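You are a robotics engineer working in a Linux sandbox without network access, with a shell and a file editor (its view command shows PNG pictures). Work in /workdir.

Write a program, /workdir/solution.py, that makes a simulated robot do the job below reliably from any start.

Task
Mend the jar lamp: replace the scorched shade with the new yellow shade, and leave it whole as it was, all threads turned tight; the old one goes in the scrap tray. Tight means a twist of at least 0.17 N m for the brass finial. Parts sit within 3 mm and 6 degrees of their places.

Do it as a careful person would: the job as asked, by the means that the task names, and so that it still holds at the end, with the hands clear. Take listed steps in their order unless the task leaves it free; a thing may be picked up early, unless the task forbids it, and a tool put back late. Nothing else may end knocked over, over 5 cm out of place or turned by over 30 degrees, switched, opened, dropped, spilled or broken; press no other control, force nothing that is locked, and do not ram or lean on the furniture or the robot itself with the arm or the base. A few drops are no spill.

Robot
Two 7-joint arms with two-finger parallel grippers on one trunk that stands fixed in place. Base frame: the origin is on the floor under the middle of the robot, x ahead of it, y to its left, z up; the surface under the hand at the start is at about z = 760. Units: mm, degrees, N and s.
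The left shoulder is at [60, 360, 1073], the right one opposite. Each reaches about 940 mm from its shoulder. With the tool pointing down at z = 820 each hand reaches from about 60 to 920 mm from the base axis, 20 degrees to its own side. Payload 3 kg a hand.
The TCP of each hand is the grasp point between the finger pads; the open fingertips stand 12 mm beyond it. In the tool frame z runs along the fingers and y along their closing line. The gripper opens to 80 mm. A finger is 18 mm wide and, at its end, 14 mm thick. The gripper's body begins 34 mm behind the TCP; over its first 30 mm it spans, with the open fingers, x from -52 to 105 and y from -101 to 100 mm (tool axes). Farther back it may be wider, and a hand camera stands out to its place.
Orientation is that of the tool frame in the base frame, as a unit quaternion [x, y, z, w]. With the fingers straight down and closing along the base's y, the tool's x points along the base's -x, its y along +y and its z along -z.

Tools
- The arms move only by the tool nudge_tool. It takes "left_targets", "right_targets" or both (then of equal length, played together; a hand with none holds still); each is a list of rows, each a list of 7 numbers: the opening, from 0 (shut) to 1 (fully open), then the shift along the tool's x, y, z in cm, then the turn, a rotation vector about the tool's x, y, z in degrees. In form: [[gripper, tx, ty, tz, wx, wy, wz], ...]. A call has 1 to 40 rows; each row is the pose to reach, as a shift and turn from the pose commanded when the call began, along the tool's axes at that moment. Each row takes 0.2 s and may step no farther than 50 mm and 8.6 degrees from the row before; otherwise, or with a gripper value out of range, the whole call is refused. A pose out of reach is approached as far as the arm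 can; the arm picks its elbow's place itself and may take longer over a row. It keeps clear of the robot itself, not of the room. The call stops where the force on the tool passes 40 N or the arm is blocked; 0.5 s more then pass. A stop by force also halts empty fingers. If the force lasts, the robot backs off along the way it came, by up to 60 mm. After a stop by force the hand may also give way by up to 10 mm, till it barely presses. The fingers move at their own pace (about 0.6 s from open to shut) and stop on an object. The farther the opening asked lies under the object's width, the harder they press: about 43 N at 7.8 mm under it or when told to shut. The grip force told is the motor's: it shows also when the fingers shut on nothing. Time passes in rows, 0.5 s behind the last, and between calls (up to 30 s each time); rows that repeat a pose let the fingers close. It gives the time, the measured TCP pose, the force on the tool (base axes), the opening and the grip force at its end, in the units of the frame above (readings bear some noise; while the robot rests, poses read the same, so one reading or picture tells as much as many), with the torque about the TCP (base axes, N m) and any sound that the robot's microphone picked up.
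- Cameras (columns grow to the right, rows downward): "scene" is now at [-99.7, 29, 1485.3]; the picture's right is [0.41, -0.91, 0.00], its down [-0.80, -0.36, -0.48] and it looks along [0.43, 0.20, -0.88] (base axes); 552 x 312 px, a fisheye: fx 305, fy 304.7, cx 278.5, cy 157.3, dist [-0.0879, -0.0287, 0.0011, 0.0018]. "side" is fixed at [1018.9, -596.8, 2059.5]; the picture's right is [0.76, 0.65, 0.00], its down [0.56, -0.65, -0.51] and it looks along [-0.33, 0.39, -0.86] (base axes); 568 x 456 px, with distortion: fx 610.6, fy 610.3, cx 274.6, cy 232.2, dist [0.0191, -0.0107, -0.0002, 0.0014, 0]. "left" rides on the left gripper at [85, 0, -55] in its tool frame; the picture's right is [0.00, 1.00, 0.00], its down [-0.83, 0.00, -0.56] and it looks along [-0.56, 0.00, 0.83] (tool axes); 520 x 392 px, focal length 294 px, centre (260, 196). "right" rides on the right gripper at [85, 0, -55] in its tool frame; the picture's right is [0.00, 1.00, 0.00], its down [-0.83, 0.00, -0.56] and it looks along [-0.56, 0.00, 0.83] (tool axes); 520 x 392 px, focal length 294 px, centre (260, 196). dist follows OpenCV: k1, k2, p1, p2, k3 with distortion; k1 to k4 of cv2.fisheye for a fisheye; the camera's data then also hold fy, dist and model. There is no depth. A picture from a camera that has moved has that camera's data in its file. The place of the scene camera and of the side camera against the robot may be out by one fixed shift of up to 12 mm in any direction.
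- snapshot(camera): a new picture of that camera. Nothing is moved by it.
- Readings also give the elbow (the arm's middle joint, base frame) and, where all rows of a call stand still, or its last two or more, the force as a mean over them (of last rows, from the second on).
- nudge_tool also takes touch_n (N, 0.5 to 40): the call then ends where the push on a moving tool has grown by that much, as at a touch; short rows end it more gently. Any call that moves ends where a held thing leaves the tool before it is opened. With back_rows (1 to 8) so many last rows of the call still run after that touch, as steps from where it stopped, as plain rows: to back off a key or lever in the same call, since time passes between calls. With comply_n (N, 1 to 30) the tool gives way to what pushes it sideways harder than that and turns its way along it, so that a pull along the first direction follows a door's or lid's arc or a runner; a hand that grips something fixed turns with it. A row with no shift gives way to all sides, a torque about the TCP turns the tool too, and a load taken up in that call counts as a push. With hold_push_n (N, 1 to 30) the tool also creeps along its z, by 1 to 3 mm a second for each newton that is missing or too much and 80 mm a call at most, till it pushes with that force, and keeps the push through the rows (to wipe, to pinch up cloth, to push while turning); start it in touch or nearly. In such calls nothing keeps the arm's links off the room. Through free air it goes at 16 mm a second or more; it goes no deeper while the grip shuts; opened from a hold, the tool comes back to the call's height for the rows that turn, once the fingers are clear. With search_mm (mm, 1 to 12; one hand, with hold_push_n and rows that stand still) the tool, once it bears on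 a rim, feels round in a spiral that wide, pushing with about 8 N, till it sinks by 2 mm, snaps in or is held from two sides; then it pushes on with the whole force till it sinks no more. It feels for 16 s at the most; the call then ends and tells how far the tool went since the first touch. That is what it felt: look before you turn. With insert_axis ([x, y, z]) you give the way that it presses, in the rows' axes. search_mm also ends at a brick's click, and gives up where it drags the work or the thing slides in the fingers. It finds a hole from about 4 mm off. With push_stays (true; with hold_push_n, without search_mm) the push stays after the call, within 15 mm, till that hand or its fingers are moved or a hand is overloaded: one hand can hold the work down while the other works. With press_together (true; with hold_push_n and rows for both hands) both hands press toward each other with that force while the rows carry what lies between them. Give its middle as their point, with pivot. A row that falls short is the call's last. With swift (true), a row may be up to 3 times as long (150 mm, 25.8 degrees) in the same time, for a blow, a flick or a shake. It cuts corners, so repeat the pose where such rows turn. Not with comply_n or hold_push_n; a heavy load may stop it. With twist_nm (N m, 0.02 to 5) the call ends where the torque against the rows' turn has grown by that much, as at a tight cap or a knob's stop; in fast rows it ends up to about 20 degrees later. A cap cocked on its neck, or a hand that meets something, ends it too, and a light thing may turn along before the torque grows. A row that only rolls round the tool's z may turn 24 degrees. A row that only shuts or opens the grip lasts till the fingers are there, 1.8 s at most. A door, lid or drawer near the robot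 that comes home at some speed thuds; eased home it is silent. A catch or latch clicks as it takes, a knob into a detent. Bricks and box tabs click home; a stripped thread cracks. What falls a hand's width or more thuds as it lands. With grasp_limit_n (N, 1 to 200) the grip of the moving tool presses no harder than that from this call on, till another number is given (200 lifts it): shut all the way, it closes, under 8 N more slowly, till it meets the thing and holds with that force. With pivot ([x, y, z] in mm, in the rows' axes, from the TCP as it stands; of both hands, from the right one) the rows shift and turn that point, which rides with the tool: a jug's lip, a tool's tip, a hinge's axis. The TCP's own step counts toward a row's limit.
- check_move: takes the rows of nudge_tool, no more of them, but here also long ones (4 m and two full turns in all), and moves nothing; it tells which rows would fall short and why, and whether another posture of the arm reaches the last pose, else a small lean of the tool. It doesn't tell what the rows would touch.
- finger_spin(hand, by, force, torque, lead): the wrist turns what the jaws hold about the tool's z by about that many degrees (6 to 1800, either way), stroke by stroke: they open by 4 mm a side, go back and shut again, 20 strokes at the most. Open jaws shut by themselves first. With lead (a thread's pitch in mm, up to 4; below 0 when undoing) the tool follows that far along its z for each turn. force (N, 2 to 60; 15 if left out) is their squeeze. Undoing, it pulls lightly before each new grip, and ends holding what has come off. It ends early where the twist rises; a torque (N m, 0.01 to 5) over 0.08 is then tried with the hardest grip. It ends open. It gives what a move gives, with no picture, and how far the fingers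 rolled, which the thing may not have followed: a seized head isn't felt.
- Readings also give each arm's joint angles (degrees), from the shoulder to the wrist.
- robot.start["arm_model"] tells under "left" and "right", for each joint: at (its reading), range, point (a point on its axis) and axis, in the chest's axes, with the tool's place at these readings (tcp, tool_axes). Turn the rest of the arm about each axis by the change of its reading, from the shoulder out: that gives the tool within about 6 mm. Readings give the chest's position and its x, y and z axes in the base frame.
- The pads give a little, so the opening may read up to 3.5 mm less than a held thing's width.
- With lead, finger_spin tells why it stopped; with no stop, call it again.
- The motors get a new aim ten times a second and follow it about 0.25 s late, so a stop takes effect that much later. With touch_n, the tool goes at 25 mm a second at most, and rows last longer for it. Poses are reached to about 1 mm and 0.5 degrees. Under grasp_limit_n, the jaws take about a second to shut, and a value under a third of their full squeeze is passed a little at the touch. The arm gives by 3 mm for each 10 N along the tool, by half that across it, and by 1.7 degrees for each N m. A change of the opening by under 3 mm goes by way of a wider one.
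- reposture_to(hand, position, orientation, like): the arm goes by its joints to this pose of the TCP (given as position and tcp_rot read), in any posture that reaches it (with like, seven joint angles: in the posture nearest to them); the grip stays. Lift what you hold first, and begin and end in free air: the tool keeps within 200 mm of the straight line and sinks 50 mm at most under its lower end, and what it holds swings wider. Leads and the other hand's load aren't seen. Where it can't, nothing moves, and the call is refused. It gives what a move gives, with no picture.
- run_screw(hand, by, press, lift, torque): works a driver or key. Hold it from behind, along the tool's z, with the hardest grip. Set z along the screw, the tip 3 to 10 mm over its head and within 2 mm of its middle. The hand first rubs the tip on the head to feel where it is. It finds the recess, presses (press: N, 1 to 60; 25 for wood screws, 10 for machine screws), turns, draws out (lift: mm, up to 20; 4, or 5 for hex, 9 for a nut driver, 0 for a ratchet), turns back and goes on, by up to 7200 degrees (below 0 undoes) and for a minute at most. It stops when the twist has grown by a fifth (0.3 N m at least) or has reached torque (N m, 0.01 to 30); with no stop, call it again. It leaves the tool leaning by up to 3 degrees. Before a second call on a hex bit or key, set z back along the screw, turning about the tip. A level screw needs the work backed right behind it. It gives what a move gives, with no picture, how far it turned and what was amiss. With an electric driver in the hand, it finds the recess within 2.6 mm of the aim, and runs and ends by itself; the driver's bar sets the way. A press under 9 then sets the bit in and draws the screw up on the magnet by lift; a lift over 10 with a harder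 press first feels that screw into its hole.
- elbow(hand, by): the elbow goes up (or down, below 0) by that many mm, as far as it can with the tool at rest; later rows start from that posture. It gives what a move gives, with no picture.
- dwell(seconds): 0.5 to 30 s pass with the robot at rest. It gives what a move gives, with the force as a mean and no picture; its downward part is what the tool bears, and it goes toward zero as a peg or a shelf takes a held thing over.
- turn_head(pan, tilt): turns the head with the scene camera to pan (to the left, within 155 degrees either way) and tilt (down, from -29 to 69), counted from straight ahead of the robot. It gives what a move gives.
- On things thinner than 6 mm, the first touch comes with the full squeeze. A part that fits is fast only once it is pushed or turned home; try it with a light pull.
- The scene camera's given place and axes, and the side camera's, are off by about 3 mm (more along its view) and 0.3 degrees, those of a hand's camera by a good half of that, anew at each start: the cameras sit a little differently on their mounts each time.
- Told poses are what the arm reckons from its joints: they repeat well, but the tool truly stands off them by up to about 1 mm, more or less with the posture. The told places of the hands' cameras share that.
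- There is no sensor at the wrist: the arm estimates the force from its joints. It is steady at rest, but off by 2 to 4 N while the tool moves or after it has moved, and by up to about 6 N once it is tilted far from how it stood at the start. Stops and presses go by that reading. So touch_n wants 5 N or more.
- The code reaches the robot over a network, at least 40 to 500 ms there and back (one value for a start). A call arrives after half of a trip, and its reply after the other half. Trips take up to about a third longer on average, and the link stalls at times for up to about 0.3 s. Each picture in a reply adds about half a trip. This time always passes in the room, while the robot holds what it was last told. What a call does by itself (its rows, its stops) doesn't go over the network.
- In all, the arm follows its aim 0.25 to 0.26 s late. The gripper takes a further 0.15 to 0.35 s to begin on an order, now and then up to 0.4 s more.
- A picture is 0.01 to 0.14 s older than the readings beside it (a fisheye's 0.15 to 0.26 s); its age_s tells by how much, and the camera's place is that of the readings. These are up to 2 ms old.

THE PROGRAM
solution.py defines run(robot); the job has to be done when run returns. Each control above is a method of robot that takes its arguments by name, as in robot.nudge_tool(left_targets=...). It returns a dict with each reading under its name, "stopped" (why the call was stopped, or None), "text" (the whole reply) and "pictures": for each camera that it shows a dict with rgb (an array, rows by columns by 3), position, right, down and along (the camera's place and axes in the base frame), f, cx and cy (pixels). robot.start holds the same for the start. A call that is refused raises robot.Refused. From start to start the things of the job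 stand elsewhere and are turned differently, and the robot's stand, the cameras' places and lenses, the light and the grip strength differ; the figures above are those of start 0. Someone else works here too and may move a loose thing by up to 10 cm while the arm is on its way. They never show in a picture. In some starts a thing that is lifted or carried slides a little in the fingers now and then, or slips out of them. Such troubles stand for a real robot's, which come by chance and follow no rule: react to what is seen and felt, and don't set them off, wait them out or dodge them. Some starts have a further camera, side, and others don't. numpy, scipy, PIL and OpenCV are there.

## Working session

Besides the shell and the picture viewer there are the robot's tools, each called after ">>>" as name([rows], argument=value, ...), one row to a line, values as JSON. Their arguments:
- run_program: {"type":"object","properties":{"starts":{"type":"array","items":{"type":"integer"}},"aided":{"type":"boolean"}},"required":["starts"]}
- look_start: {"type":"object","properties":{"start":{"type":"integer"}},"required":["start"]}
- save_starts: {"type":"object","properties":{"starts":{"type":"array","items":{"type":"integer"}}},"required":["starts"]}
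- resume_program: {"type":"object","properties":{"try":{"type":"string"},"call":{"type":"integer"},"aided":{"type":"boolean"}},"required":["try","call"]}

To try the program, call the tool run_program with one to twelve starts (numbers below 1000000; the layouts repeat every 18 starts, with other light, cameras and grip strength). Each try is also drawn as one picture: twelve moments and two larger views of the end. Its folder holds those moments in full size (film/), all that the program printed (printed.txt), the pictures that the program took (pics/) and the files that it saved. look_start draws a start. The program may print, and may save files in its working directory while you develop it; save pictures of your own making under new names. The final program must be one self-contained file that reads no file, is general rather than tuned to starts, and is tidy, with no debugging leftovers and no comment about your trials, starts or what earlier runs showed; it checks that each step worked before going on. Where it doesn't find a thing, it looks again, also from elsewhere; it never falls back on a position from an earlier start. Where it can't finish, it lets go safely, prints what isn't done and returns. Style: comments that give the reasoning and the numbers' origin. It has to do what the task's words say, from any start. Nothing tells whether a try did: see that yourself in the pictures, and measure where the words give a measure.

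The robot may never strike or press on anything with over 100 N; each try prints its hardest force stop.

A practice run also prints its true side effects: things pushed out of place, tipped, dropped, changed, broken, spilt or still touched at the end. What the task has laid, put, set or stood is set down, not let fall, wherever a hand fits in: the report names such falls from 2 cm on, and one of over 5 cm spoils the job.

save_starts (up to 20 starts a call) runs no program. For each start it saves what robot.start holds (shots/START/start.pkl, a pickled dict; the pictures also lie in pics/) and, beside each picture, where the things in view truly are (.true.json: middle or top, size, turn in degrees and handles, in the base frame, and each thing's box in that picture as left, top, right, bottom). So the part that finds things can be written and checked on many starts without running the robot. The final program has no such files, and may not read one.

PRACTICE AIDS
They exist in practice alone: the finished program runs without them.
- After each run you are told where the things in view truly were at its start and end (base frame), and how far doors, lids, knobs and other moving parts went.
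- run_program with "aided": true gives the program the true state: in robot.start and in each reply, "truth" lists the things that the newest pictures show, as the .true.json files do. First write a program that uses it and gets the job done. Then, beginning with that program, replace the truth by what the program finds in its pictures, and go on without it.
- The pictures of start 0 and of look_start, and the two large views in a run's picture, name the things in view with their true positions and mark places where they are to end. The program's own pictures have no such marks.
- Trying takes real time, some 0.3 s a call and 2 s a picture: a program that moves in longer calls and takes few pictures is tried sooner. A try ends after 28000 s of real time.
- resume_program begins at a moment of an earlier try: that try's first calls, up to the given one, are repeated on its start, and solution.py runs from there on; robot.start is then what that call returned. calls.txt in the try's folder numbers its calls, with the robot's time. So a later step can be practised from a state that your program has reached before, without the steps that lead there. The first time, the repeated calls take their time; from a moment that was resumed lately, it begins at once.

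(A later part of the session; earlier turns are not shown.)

>>> run_program(starts=[307,308,309,311,312,315,317,318,319,320,322,323], aided=true)

```text
start 307: the program ran to its end; ended at 591 s after 432 calls; force stops 0; side effects: none; picture: runs/031_start307/film.png
truly, at the start (base frame, mm): blue jar lamp middle [638.0, -61.0, 849.0], turned -84.0 degrees; yellow shade middle [540.0, 152.0, 805.0], turned 142.0 degrees; brass finial middle [638.0, -61.0, 944.0], turned -84.0 degrees; scorched shade middle [638.0, -61.0, 890.0], turned -84.0 degrees; scrap tray top [545.0, -354.0, 764.0], turned -99.0 degrees; scrap tray middle [545.0, -354.0, 780.0], turned -99.0 degrees
truly, at the end (base frame, mm): blue jar lamp middle [639.0, -61.0, 849.0], turned -85.0 degrees; yellow shade middle [639.0, -60.0, 890.0], turned 34.0 degrees; brass finial middle [639.0, -61.0, 944.0], turned -118.0 degrees; scorched shade middle [544.0, -356.0, 809.0], turned -165.0 degrees; scrap tray top [545.0, -354.0, 764.0], turned -99.0 degrees
truly, parts that move: peg lever turns from 0 (shut) to 15 (open) degrees: 7.3 at the start, 7.3 to 7.3 on the way, 7.3 at the end; peg lever turns from 0 (shut) to 15 (open) degrees: -0 at the start, -0 to -0 on the way, -0 at the end; peg lever turns from 0 (shut) to 15 (open) degrees: 7.3 at the start, 7.3 to 7.3 on the way, 7.3 at the end; peg lever turns from 0 (shut) to 15 (open) degrees: -0 at the start, -0 to -0 on the way, -0 at the end; peg lever turns from 0 (shut) to 15 (open) degrees: -0 at the start, -0 to -0 on the way, -0 at the end; peg lever turns from 0 (shut) to 15 (open) degrees: -0 at the start, -0 to -0 on the way, -0 at the end; peg lever turns from 0 (shut) to 15 (open) degrees: -0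 at the start, -0 to -0 on the way, -0 at the end; peg lever turns from 0 (shut) to 15 (open) degrees: 7.3 at the start, 7.3 to 7.3 on the way, 7.3 at the end
faults {('finial', 1, 3): (0.71, 2)}
Done: find the lamp, the yellow shade and the tray.
Setback: the finial has left the fingers.
Done: take the finial off.
Done: put the scorched shade in the tray.
Done: seat the yellow shade on the lamp.
The finial stood a twist of 0.26 N m.
Done: screw the finial on tight.
Done: check the lamp.
calls 432 views 68 t 590.6

start 308: the program ran to its end; ended at 631 s after 468 calls; force stops 0; side effects: none; picture: runs/031_start308/film.png
truly, at the start (base frame, mm): blue jar lamp middle [553.0, 173.0, 849.0], turned -56.0 degrees; yellow shade middle [507.0, 404.0, 805.0], turned -95.0 degrees; brass finial middle [553.0, 173.0, 944.0], turned -56.0 degrees; scorched shade middle [553.0, 173.0, 890.0], turned -56.0 degrees; scrap tray top [543.0, -253.0, 764.0], turned -82.0 degrees; clothes peg middle [857.0, 11.0, 910.0], turned 16.0 degrees; scrap tray middle [543.0, -253.0, 780.0], turned -82.0 degrees; peg lever middle [862.0, 6.0, 907.0], turned to 7.3 degrees (shut 0.0, open 15.0); clothes peg middle [719.0, -125.0, 765.0], turned 78.0 degrees; clothes peg middle [912.0, -141.0, 939.0], turned 26.0 degrees; peg lever middle [913.0, -135.0, 934.0], turned to 7.3 degrees (shut 0.0, open 15.0); peg lever middle [726.0, -123.0, 765.0], turned to -0.0 degrees (shut 0.0, open 15.0)
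truly, at the end (base frame, mm): blue jar lamp middle [553.0, 173.0, 849.0], turned -56.0 degrees; yellow shade middle [554.0, 174.0, 890.0], turned -176.0 degrees; brass finial middle [553.0, 173.0, 944.0], turned 156.0 degrees; scorched shade middle [539.0, -255.0, 809.0], turned -150.0 degrees; scrap tray top [543.0, -253.0, 764.0], turned -82.0 degrees
truly, parts that move: peg lever turns from 0 (shut) to 15 (open) degrees: 7.3 at the start, 7.3 to 7.3 on the way, 7.3 at the end; peg lever turns from 0 (shut) to 15 (open) degrees: 7.3 at the start, 7.3 to 7.3 on the way, 7.3 at the end; peg lever turns from 0 (shut) to 15 (open) degrees: -0 at the start, -0 to -0 on the way, -0 at the end; peg lever turns from 0 (shut) to 15 (open) degrees: 7.3 at the start, 7.3 to 7.3 on the way, 7.3 at the end; peg lever turns from 0 (shut) to 15 (open) degrees: -0 at the start, -0 to -0 on the way, -0 at the end; peg lever turns from 0 (shut) to 15 (open) degrees: -0 at the start, -0 to -0 on the way, -0 at the end; peg lever turns from 0 (shut) to 15 (open) degrees: -0 at the start, -0 to -0 on the way, -0 at the end; peg lever turns from 0 (shut) to 15 (open) degrees: -0 at the start, -0 to -0 on the way, -0 at the end
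faults {('finial', 2, 3): (0.05, 1)}
Done: find the lamp, the yellow shade and the tray.
Done: take the finial off.
Done: put the scorched shade in the tray.
Done: seat the yellow shade on the lamp.
Setback: the finial has left the fingers.
The finial stood a twist of 0.35 N m.
Done: screw the finial on tight.
Done: check the lamp.
calls 468 views 67 t 630.8

start 309: the program ran to its end; ended at 1117 s after 914 calls; force stops 0; side effects: rp shade was dropped, not set down; rp finial was dropped, not set down; picture: runs/031_start309/film.png
truly, at the start (base frame, mm): blue jar lamp middle [505.0, 131.0, 849.0], turned -95.0 degrees; yellow shade middle [607.0, 374.0, 805.0], turned -32.0 degrees; brass finial middle [505.0, 131.0, 944.0], turned -95.0 degrees; scorched shade middle [505.0, 131.0, 890.0], turned -95.0 degrees; scrap tray top [575.0, -190.0, 764.0], turned -113.0 degrees; scrap tray middle [575.0, -190.0, 780.0], turned -113.0 degrees; clothes peg middle [769.0, -125.0, 765.0], turned 78.0 degrees; clothes peg middle [907.0, 11.0, 910.0], turned 16.0 degrees; peg lever middle [776.0, -123.0, 765.0], turned to -0.0 degrees (shut 0.0, open 15.0); peg lever middle [912.0, 6.0, 907.0], turned to 7.3 degrees (shut 0.0, open 15.0); clothes peg middle [962.0, -141.0, 939.0], turned 26.0 degrees; peg lever middle [963.0, -135.0, 934.0], turned to 7.3 degrees (shut 0.0, open 15.0); clothes peg middle [764.0, -280.0, 765.0], turned 60.0 degrees; clothes peg middle [840.0, -162.0, 774.0], turned 22.0 degrees; peg lever middle [846.0, -166.0, 774.0], turned to -0.0 degrees (shut 0.0, open 15.0); peg lever middle [771.0, -280.0, 765.0], turned to -0.0 degrees (shut 0.0, open 15.0)
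truly, at the end (base frame, mm): blue jar lamp middle [505.0, 131.0, 849.0], turned -96.0 degrees; yellow shade middle [505.0, 132.0, 890.0], turned 143.0 degrees; brass finial middle [505.0, 131.0, 944.0], turned -135.0 degrees; scorched shade middle [573.0, -192.0, 809.0], turned -30.0 degrees; scrap tray top [575.0, -190.0, 764.0], turned -113.0 degrees
truly, parts that move: peg lever turns from 0 (shut) to 15 (open) degrees: -0 at the start, -0 to -0 on the way, -0 at the end; peg lever turns from 0 (shut) to 15 (open) degrees: 7.3 at the start, 7.3 to 7.3 on the way, 7.3 at the end; peg lever turns from 0 (shut) to 15 (open) degrees: 7.3 at the start, 7.3 to 7.3 on the way, 7.3 at the end; peg lever turns from 0 (shut) to 15 (open) degrees: -0 at the start, -0 to -0 on the way, -0 at the end; peg lever turns from 0 (shut) to 15 (open) degrees: -0 at the start, -0 to -0 on the way, -0 at the end; peg lever turns from 0 (shut) to 15 (open) degrees: 7.3 at the start, 7.3 to 7.3 on the way, 7.3 at the end; peg lever turns from 0 (shut) to 15 (open) degrees: -0 at the start, -0 to -0 on the way, -0 at the end; peg lever turns from 0 (shut) to 15 (open) degrees: -0 at the start, -0 to -0 on the way, -0 at the end
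faults {('finial', 1, 2): (0.12, 4), ('yellow shade', 1, 2): (0.94, 1)}
Done: find the lamp, the yellow shade and the tray.
Setback: the finial has left the fingers.
Done: take the finial off.
Done: put the scorched shade in the tray.
Setback: the yellow shade has left the fingers.
Done: seat the yellow shade on the lamp.
Setback: the finial does not stay standing.
The finial stood a twist of 0.38 N m.
Done: screw the finial on tight.
Done: check the lamp.
calls 914 views 119 t 1117.1

start 311: the program ran to its end; ended at 864 s after 583 calls; force stops 0; side effects: rp finial was dropped, not set down; rp shade was dropped, not set down; picture: runs/031_start311/film.png
truly, at the start (base frame, mm): blue jar lamp middle [631.0, 14.0, 849.0], turned -109.0 degrees; yellow shade middle [584.0, 277.0, 805.0], turned 73.0 degrees; brass finial middle [631.0, 14.0, 944.0], turned -109.0 degrees; scorched shade middle [631.0, 14.0, 890.0], turned -109.0 degrees; scrap tray top [604.0, -232.0, 764.0], turned -168.0 degrees; scrap tray middle [604.0, -232.0, 780.0], turned -168.0 degrees; clothes peg middle [907.0, -139.0, 910.0], turned 16.0 degrees; clothes peg middle [769.0, -275.0, 765.0], turned 78.0 degrees; peg lever middle [912.0, -144.0, 907.0], turned to 7.3 degrees (shut 0.0, open 15.0); peg lever middle [776.0, -273.0, 765.0], turned to -0.0 degrees (shut 0.0, open 15.0)
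truly, at the end (base frame, mm): blue jar lamp middle [631.0, 14.0, 849.0], turned -109.0 degrees; yellow shade middle [630.0, 14.0, 890.0], turned 10.0 degrees; brass finial middle [631.0, 14.0, 944.0], turned 132.0 degrees; scorched shade middle [604.0, -233.0, 809.0], turned -30.0 degrees; scrap tray top [604.0, -232.0, 764.0], turned -168.0 degrees
truly, parts that move: peg lever turns from 0 (shut) to 15 (open) degrees: 7.3 at the start, 7.3 to 7.3 on the way, 7.3 at the end; peg lever turns from 0 (shut) to 15 (open) degrees: -0 at the start, -0 to -0 on the way, -0 at the end; peg lever turns from 0 (shut) to 15 (open) degrees: 7.3 at the start, 7.3 to 7.3 on the way, 7.3 at the end; peg lever turns from 0 (shut) to 15 (open) degrees: -0 at the start, -0 to -0 on the way, -0 at the end; kit box lid turns from 0 (shut) to 170 (open) degrees: 0 at the start, 0 to 0 on the way, 0 at the end; peg lever turns from 0 (shut) to 15 (open) degrees: -0 at the start, -0 to -0 on the way, -0 at the end; peg lever turns from 0 (shut) to 15 (open) degrees: -0 at the start, -0 to -0 on the way, -0 at the end; peg lever turns from 0 (shut) to 15 (open) degrees: -0 at the start, -0 to -0 on the way, -0 at the end
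faults {('finial', 2, 2): (0.18, 3), ('finial', 3, 2): (0.94, 1), ('yellow shade', 1, 3): (0.18, 4)}
Done: find the lamp, the yellow shade and the tray.
Done: take the finial off.
Done: put the scorched shade in the tray.
Setback: the yellow shade has been moved.
Setback: the yellow shade has left the fingers.
Done: seat the yellow shade on the lamp.
Setback: the finial has left the fingers.
Setback: the finial has left the fingers.
The finial stood a twist of 0.35 N m.
Done: screw the finial on tight.
Done: check the lamp.
calls 583 views 85 t 863.5

start 312: the program ran to its end; ended at 995 s after 410 calls; force stops 0; side effects: rp old was dropped, not set down; picture: runs/031_start312/film.png
truly, at the start (base frame, mm): blue jar lamp middle [583.0, 39.0, 849.0], turned -164.0 degrees; yellow shade middle [546.0, 240.0, 805.0], turned -119.0 degrees; brass finial middle [583.0, 39.0, 944.0], turned -164.0 degrees; scorched shade middle [583.0, 39.0, 890.0], turned -164.0 degrees; scrap tray top [592.0, -289.0, 764.0], turned -71.0 degrees; scrap tray middle [592.0, -289.0, 780.0], turned -71.0 degrees; clothes peg middle [764.0, -330.0, 765.0], turned 60.0 degrees; peg lever middle [771.0, -330.0, 765.0], turned to -0.0 degrees (shut 0.0, open 15.0); clothes peg middle [962.0, -191.0, 939.0], turned 26.0 degrees; peg lever middle [963.0, -185.0, 934.0], turned to 7.3 degrees (shut 0.0, open 15.0); clothes peg middle [769.0, -175.0, 765.0], turned 78.0 degrees; peg lever middle [776.0, -173.0, 765.0], turned to -0.0 degrees (shut 0.0, open 15.0); nozzle cap middle [972.0, 243.0, 934.0], turned -63.0 degrees; clothes peg middle [840.0, -212.0, 774.0], turned 22.0 degrees; peg lever middle [846.0, -216.0, 774.0], turned to -0.0 degrees (shut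 0.0, open 15.0)
truly, at the end (base frame, mm): blue jar lamp middle [583.0, 36.0, 849.0], turned -160.0 degrees; yellow shade middle [546.0, 240.0, 805.0], turned -119.0 degrees; brass finial middle [661.0, 415.0, 777.0], turned 53.0 degrees; scorched shade middle [589.0, -17.0, 890.0], turned -172.0 degrees; scrap tray top [592.0, -289.0, 764.0], turned -71.0 degrees
truly, parts that move: peg lever turns from 0 (shut) to 15 (open) degrees: -0 at the start, -0 to -0 on the way, -0 at the end; peg lever turns from 0 (shut) to 15 (open) degrees: 7.3 at the start, 7.3 to 7.3 on the way, 7.3 at the end; peg lever turns from 0 (shut) to 15 (open) degrees: -0 at the start, -0 to -0 on the way, -0 at the end; peg lever turns from 0 (shut) to 15 (open) degrees: -0 at the start, -0 to -0 on the way, -0 at the end; peg lever turns from 0 (shut) to 15 (open) degrees: 7.3 at the start, 7.3 to 7.3 on the way, 7.3 at the end; peg lever turns from 0 (shut) to 15 (open) degrees: 7.3 at the start, 7.3 to 7.3 on the way, 7.3 at the end; peg lever turns from 0 (shut) to 15 (open) degrees: -0 at the start, -0 to -0 on the way, -0 at the end; lamp switch turns from -11 (shut) to 11 (open) degrees: -11 at the start, -11 to -11 on the way, -11 at the end
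faults {('finial', 2, 3): (0.38, 3), ('finial', 3, 1): (0.51, 1), ('scorched shade', 1, 3): (0.17, 1)}
Done: find the lamp, the yellow shade and the tray.
Done: take the finial off.
Setback: the scorched shade has left the fingers.
Setback: the scorched shade is nowhere in sight.
Setback: the scorched shade is nowhere in sight.
Setback: the scorched shade is nowhere in sight.
Setback: the scorched shade is nowhere in sight.
Setback: the scorched shade is nowhere in sight.
Setback: the scorched shade is nowhere in sight.
Setback: the scorched shade is nowhere in sight.
Stopped, as the scorched shade is nowhere in sight. Not done: put the scorched shade in the tray; seat the yellow shade on the lamp; screw the finial on tight; check the lamp.
calls 410 views 75 t 994.9

start 315: the program ran to its end; ended at 749 s after 594 calls; force stops 0; side effects: rp old was dropped, not set down; rp finial was dropped, not set down; picture: runs/031_start315/film.png
truly, at the start (base frame, mm): blue jar lamp middle [573.0, 141.0, 849.0], turned -101.0 degrees; yellow shade middle [569.0, 340.0, 805.0], turned -168.0 degrees; brass finial middle [573.0, 141.0, 944.0], turned -101.0 degrees; scorched shade middle [573.0, 141.0, 890.0], turned -101.0 degrees; scrap tray top [539.0, -321.0, 764.0], turned -121.0 degrees; tucking tool middle [736.0, 269.0, 765.0], turned -65.0 degrees; clothes peg middle [857.0, 11.0, 910.0], turned 16.0 degrees; peg lever middle [862.0, 6.0, 907.0], turned to 7.3 degrees (shut 0.0, open 15.0); double-sided tape roll middle [750.0, 470.0, 766.0], turned -90.0 degrees; nozzle cap middle [922.0, 293.0, 934.0], turned -63.0 degrees; clothes peg middle [913.0, -141.0, 939.0], turned 26.0 degrees; peg lever middle [914.0, -135.0, 934.0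], turned to 7.3 degrees (shut 0.0, open 15.0); clothes peg middle [719.0, -125.0, 765.0], turned 78.0 degrees; peg lever middle [726.0, -123.0, 765.0], turned to -0.0 degrees (shut 0.0, open 15.0)
truly, at the end (base frame, mm): blue jar lamp middle [574.0, 141.0, 849.0], turned -102.0 degrees; yellow shade middle [574.0, 142.0, 890.0], turned 138.0 degrees; brass finial middle [574.0, 141.0, 944.0], turned 109.0 degrees; scorched shade middle [537.0, -324.0, 809.0], turned 90.0 degrees; scrap tray top [539.0, -321.0, 764.0], turned -121.0 degrees
truly, parts that move: peg lever turns from 0 (shut) to 15 (open) degrees: 7.3 at the start, 7.3 to 7.3 on the way, 7.3 at the end; peg lever turns from 0 (shut) to 15 (open) degrees: 7.3 at the start, 7.3 to 7.3 on the way, 7.3 at the end; peg lever turns from 0 (shut) to 15 (open) degrees: -0 at the start, -0 to -0 on the way, -0 at the end; peg lever turns from 0 (shut) to 15 (open) degrees: 7.3 at the start, 7.3 to 7.3 on the way, 7.3 at the end; peg lever turns from 0 (shut) to 15 (open) degrees: -0 at the start, -0 to -0 on the way, -0 at the end; peg lever turns from 0 (shut) to 15 (open) degrees: -0 at the start, -0 to -0 on the way, -0 at the end; peg lever turns from 0 (shut) to 15 (open) degrees: -0 at the start, -0 to 7.3 on the way, 7.3 at the end; peg lever turns from 0 (shut) to 15 (open) degrees: -0 at the start, -0 to -0 on the way, -0 at the end
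faults {('finial', 1, 2): (0.7, 3), ('scorched shade', 1, 3): (0.63, 1)}
Done: find the lamp, the yellow shade and the tray.
Setback: the finial has left the fingers.
Done: take the finial off.
Setback: the scorched shade has left the fingers.
Done: put the scorched shade in the tray.
Done: seat the yellow shade on the lamp.
The finial stood a twist of 0.37 N m.
Done: screw the finial on tight.
Done: check the lamp.
calls 594 views 94 t 749.1

start 317: the program ran to its end; ended at 710 s after 530 calls; force stops 0; side effects: rp finial was dropped, not set down; picture: runs/031_start317/film.png
truly, at the start (base frame, mm): blue jar lamp middle [615.0, 48.0, 849.0], turned -98.0 degrees; yellow shade middle [651.0, 369.0, 805.0], turned 132.0 degrees; brass finial middle [615.0, 48.0, 944.0], turned -98.0 degrees; scorched shade middle [615.0, 48.0, 890.0], turned -98.0 degrees; scrap tray top [651.0, -291.0, 764.0], turned -75.0 degrees; scrap tray middle [651.0, -291.0, 780.0], turned -75.0 degrees
truly, at the end (base frame, mm): blue jar lamp middle [616.0, 48.0, 849.0], turned -99.0 degrees; yellow shade middle [616.0, 48.0, 890.0], turned 21.0 degrees; brass finial middle [616.0, 48.0, 944.0], turned 131.0 degrees; scorched shade middle [650.0, -293.0, 809.0], turned -30.0 degrees; scrap tray top [651.0, -291.0, 764.0], turned -75.0 degrees
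truly, parts that move: peg lever turns from 0 (shut) to 15 (open) degrees: -0 at the start, -0 to -0 on the way, -0 at the end; peg lever turns from 0 (shut) to 15 (open) degrees: 7.3 at the start, 7.3 to 7.3 on the way, 7.3 at the end; peg lever turns from 0 (shut) to 15 (open) degrees: 7.3 at the start, 7.3 to 7.3 on the way, 7.3 at the end; peg lever turns from 0 (shut) to 15 (open) degrees: -0 at the start, -0 to -0 on the way, -0 at the end; peg lever turns from 0 (shut) to 15 (open) degrees: -0 at the start, -0 to -0 on the way, -0 at the end; peg lever turns from 0 (shut) to 15 (open) degrees: -0 at the start, -0 to -0 on the way, -0 at the end; peg lever turns from 0 (shut) to 15 (open) degrees: -0 at the start, -0 to -0 on the way, -0 at the end; peg lever turns from 0 (shut) to 15 (open) degrees: -0 at the start, -0 to -0 on the way, -0 at the end
faults {('finial', 1, 4): (0.71, 0), ('finial', 3, 2): (0.43, 2)}
Done: find the lamp, the yellow shade and the tray.
Setback: the finial has left the fingers.
Done: take the finial off.
Done: put the scorched shade in the tray.
Done: seat the yellow shade on the lamp.
Setback: the finial has been moved.
Setback: the finial has left the fingers.
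The finial stood a twist of 0.26 N m.
Done: screw the finial on tight.
Done: check the lamp.
calls 530 views 77 t 710.1

start 318: the program ran to its end; ended at 814 s after 572 calls; force stops 0; side effects: none; picture: runs/031_start318/film.png
truly, at the start (base frame, mm): blue jar lamp middle [773.0, -45.0, 849.0], turned -135.0 degrees; yellow shade middle [702.0, 234.0, 805.0], turned -24.0 degrees; brass finial middle [773.0, -45.0, 944.0], turned -135.0 degrees; scorched shade middle [773.0, -45.0, 890.0], turned -135.0 degrees; scrap tray top [694.0, -358.0, 764.0], turned -90.0 degrees
truly, at the end (base frame, mm): blue jar lamp middle [775.0, -47.0, 849.0], turned -132.0 degrees; yellow shade middle [775.0, -47.0, 890.0], turned -137.0 degrees; brass finial middle [775.0, -47.0, 944.0], turned 166.0 degrees; scorched shade middle [696.0, -359.0, 809.0], turned 75.0 degrees; scrap tray top [694.0, -358.0, 764.0], turned -90.0 degrees
truly, parts that move: peg lever turns from 0 (shut) to 15 (open) degrees: 7.3 at the start, 7.3 to 7.3 on the way, 7.3 at the end; peg lever turns from 0 (shut) to 15 (open) degrees: 7.3 at the start, 7.3 to 7.3 on the way, 7.3 at the end; peg lever turns from 0 (shut) to 15 (open) degrees: -0 at the start, -0 to -0 on the way, -0 at the end; peg lever turns from 0 (shut) to 15 (open) degrees: -0 at the start, -0 to -0 on the way, -0 at the end; peg lever turns from 0 (shut) to 15 (open) degrees: -0 at the start, -0 to -0 on the way, -0 at the end; peg lever turns from 0 (shut) to 15 (open) degrees: -0 at the start, -0 to -0 on the way, -0 at the end; peg lever turns from 0 (shut) to 15 (open) degrees: -0 at the start, -0 to -0 on the way, -0 at the end; peg lever turns from 0 (shut) to 15 (open) degrees: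 -0 at the start, -0 to -0 on the way, -0 at the end
faults {('finial', 1, 2): (0.41, 2)}
Done: find the lamp, the yellow shade and the tray.
Setback: the finial has left the fingers.
Done: take the finial off.
Done: put the scorched shade in the tray.
Done: seat the yellow shade on the lamp.
Setback: the finial has left the fingers.
The finial stood a twist of 0.36 N m.
Done: screw the finial on tight.
Done: check the lamp.
calls 572 views 92 t 814.1

start 319: the program ran to its end; ended at 725 s after 518 calls; force stops 0; side effects: rp finial was dropped, not set down; picture: runs/031_start319/film.png
truly, at the start (base frame, mm): blue jar lamp middle [699.0, 15.0, 849.0], turned -102.0 degrees; yellow shade middle [701.0, 223.0, 805.0], turned -99.0 degrees; brass finial middle [699.0, 15.0, 944.0], turned -102.0 degrees; scorched shade middle [699.0, 15.0, 890.0], turned -102.0 degrees; scrap tray top [704.0, -462.0, 764.0], turned -102.0 degrees; tucking tool middle [886.0, 118.0, 765.0], turned -65.0 degrees
truly, at the end (base frame, mm): blue jar lamp middle [699.0, 14.0, 849.0], turned -102.0 degrees; yellow shade middle [699.0, 15.0, 890.0], turned -102.0 degrees; brass finial middle [699.0, 14.0, 944.0], turned 109.0 degrees; scorched shade middle [703.0, -460.0, 809.0], turned -165.0 degrees; scrap tray top [704.0, -462.0, 764.0], turned -102.0 degrees
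truly, parts that move: peg lever turns from 0 (shut) to 15 (open) degrees: 7.3 at the start, 7.3 to 7.3 on the way, 7.3 at the end; peg lever turns from 0 (shut) to 15 (open) degrees: 7.3 at the start, 7.3 to 7.3 on the way, 7.3 at the end; peg lever turns from 0 (shut) to 15 (open) degrees: -0 at the start, -0 to -0 on the way, -0 at the end; peg lever turns from 0 (shut) to 15 (open) degrees: -0 at the start, -0 to -0 on the way, -0 at the end; peg lever turns from 0 (shut) to 15 (open) degrees: -0 at the start, -0 to -0 on the way, -0 at the end; peg lever turns from 0 (shut) to 15 (open) degrees: -0 at the start, -0 to -0 on the way, -0 at the end; peg lever turns from 0 (shut) to 15 (open) degrees: -0 at the start, -0 to -0 on the way, -0 at the end; peg lever turns from 0 (shut) to 15 (open) degrees: -0 at the start, -0 to -0 on the way, -0 at the end
faults {('finial', 1, 3): (0.45, 3), ('finial', 3, 2): (0.77, 2)}
Done: find the lamp, the yellow shade and the tray.
Setback: the finial has left the fingers.
Done: take the finial off.
Done: put the scorched shade in the tray.
Setback: the yellow shade has been moved.
Done: seat the yellow shade on the lamp.
Setback: the finial has left the fingers.
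The finial stood a twist of 0.39 N m.
Done: screw the finial on tight.
Done: check the lamp.
calls 518 views 78 t 724.7

start 320: the program ran to its end; ended at 774 s after 490 calls; force stops 0; side effects: none; picture: runs/031_start320/film.png
truly, at the start (base frame, mm): blue jar lamp middle [804.0, -77.0, 849.0], turned 179.0 degrees; yellow shade middle [617.0, 2.0, 805.0], turned -130.0 degrees; brass finial middle [804.0, -77.0, 944.0], turned 179.0 degrees; scorched shade middle [804.0, -77.0, 890.0], turned 179.0 degrees; scrap tray top [656.0, -462.0, 764.0], turned -101.0 degrees
truly, at the end (base frame, mm): blue jar lamp middle [802.0, -79.0, 849.0], turned -174.0 degrees; yellow shade middle [802.0, -79.0, 890.0], turned 58.0 degrees; brass finial middle [802.0, -79.0, 944.0], turned -140.0 degrees; scorched shade middle [655.0, -462.0, 809.0], turned 75.0 degrees; scrap tray top [656.0, -462.0, 764.0], turned -101.0 degrees
truly, parts that move: peg lever turns from 0 (shut) to 15 (open) degrees: 7.3 at the start, 7.3 to 7.3 on the way, 7.3 at the end; peg lever turns from 0 (shut) to 15 (open) degrees: 7.3 at the start, 7.3 to 7.3 on the way, 7.3 at the end; peg lever turns from 0 (shut) to 15 (open) degrees: -0 at the start, -0 to -0 on the way, -0 at the end; peg lever turns from 0 (shut) to 15 (open) degrees: -0 at the start, -0 to -0 on the way, -0 at the end; peg lever turns from 0 (shut) to 15 (open) degrees: 7.3 at the start, 7.3 to 7.3 on the way, 7.3 at the end; peg lever turns from 0 (shut) to 15 (open) degrees: -0 at the start, -0 to -0 on the way, -0 at the end; peg lever turns from 0 (shut) to 15 (open) degrees: -0 at the start, -0 to -0 on the way, -0 at the end; peg lever turns from 0 (shut) to 15 (open) degrees: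 -0 at the start, -0 to -0 on the way, -0 at the end
faults {('finial', 1, 3): (0.36, 3)}
Done: find the lamp, the yellow shade and the tray.
Setback: the finial has left the fingers.
Done: take the finial off.
Done: put the scorched shade in the tray.
Setback: the finial has left the fingers.
Done: seat the yellow shade on the lamp.
The finial stood a twist of 0.38 N m.
Done: screw the finial on tight.
Done: check the lamp.
calls 490 views 80 t 774.0

start 322: the program ran to its end; ended at 1296 s after 723 calls; force stops 0; side effects: rp finial was dropped, not set down; rp shade was dropped, not set down; picture: runs/031_start322/film.png
truly, at the start (base frame, mm): blue jar lamp middle [611.0, 44.0, 849.0], turned -29.0 degrees; yellow shade middle [642.0, 319.0, 805.0], turned 126.0 degrees; brass finial middle [611.0, 44.0, 944.0], turned -29.0 degrees; scorched shade middle [611.0, 44.0, 890.0], turned -29.0 degrees; scrap tray top [620.0, -255.0, 764.0], turned -103.0 degrees
truly, at the end (base frame, mm): blue jar lamp middle [611.0, 43.0, 849.0], turned -27.0 degrees; yellow shade middle [615.0, 365.0, 805.0], turned 105.0 degrees; brass finial middle [793.0, 243.0, 773.0], turned -92.0 degrees; scorched shade middle [619.0, -257.0, 809.0], turned -150.0 degrees; scrap tray top [620.0, -255.0, 764.0], turned -103.0 degrees
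truly, parts that move: peg lever turns from 0 (shut) to 15 (open) degrees: 7.3 at the start, 7.3 to 7.3 on the way, 7.3 at the end; peg lever turns from 0 (shut) to 15 (open) degrees: 7.3 at the start, 7.3 to 7.3 on the way, 7.3 at the end; peg lever turns from 0 (shut) to 15 (open) degrees: -0 at the start, -0 to -0 on the way, -0 at the end; peg lever turns from 0 (shut) to 15 (open) degrees: -0 at the start, -0 to -0 on the way, -0 at the end; kit box lid turns from 0 (shut) to 170 (open) degrees: 0 at the start, 0 to 0 on the way, 0 at the end; peg lever turns from 0 (shut) to 15 (open) degrees: -0 at the start, -0 to -0 on the way, -0 at the end; peg lever turns from 0 (shut) to 15 (open) degrees: -0 at the start, -0 to -0 on the way, -0 at the end; peg lever turns from 0 (shut) to 15 (open) degrees: -0 at the start, -0 to -0 on the way, -0 at the end
faults {('finial', 2, 3): (0.69, 3), ('finial', 3, 1): (0.55, 3), ('yellow shade', 1, 3): (0.27, 0)}
Done: find the lamp, the yellow shade and the tray.
Done: take the finial off.
Done: put the scorched shade in the tray.
Setback: the yellow shade has left the fingers.
Done: seat the yellow shade on the lamp.
Setback: the finial has left the fingers.
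Setback: the finial has been moved.
Setback: the finial has been moved.
Setback: the finial has been moved.
Setback: the yellow shade has left the fingers.
Setback: the finial has left the fingers.
Setback: the finial has been moved.
Setback: the finial has been moved.
Stopped, as the finial has been moved. Not done: screw the finial on tight; check the lamp.
calls 723 views 131 t 1295.8

start 323: the program ran to its end; ended at 799 s after 488 calls; force stops 0; side effects: none; picture: runs/031_start323/film.png
truly, at the start (base frame, mm): blue jar lamp middle [749.0, 0.0, 849.0], turned -127.0 degrees; yellow shade middle [650.0, 354.0, 805.0], turned 141.0 degrees; brass finial middle [749.0, 0.0, 944.0], turned -127.0 degrees; scorched shade middle [749.0, 0.0, 890.0], turned -127.0 degrees; scrap tray top [748.0, -321.0, 764.0], turned -84.0 degrees
truly, at the end (base frame, mm): blue jar lamp middle [752.0, -1.0, 849.0], turned -122.0 degrees; yellow shade middle [752.0, -1.0, 890.0], turned -8.0 degrees; brass finial middle [752.0, -1.0, 944.0], turned 104.0 degrees; scorched shade middle [748.0, -321.0, 809.0], turned 75.0 degrees
truly, parts that move: peg lever turns from 0 (shut) to 15 (open) degrees: -0 at the start, -0 to -0 on the way, -0 at the end; peg lever turns from 0 (shut) to 15 (open) degrees: 7.3 at the start, 7.3 to 7.3 on the way, 7.3 at the end; peg lever turns from 0 (shut) to 15 (open) degrees: 7.3 at the start, 7.3 to 7.3 on the way, 7.3 at the end; peg lever turns from 0 (shut) to 15 (open) degrees: -0 at the start, -0 to -0 on the way, -0 at the end; peg lever turns from 0 (shut) to 15 (open) degrees: -0 at the start, -0 to -0 on the way, -0 at the end; peg lever turns from 0 (shut) to 15 (open) degrees: -0 at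 the start, -0 to -0 on the way, -0 at the end; peg lever turns from 0 (shut) to 15 (open) degrees: -0 at the start, -0 to -0 on the way, -0 at the end; peg lever turns from 0 (shut) to 15 (open) degrees: -0 at the start, -0 to -0 on the way, -0 at the end
faults {('finial', 2, 2): (0.34, 0), ('finial', 3, 2): (0.62, 0), ('scorched shade', 1, 2): (0.73, 3)}
Done: find the lamp, the yellow shade and the tray.
Done: take the finial off.
Setback: the scorched shade has left the fingers.
Done: put the scorched shade in the tray.
Done: seat the yellow shade on the lamp.
Setback: the finial has left the fingers.
Setback: the finial has left the fingers.
The finial stood a twist of 0.34 N m.
Done: screw the finial on tight.
Done: check the lamp.
calls 488 views 73 t 798.5
```

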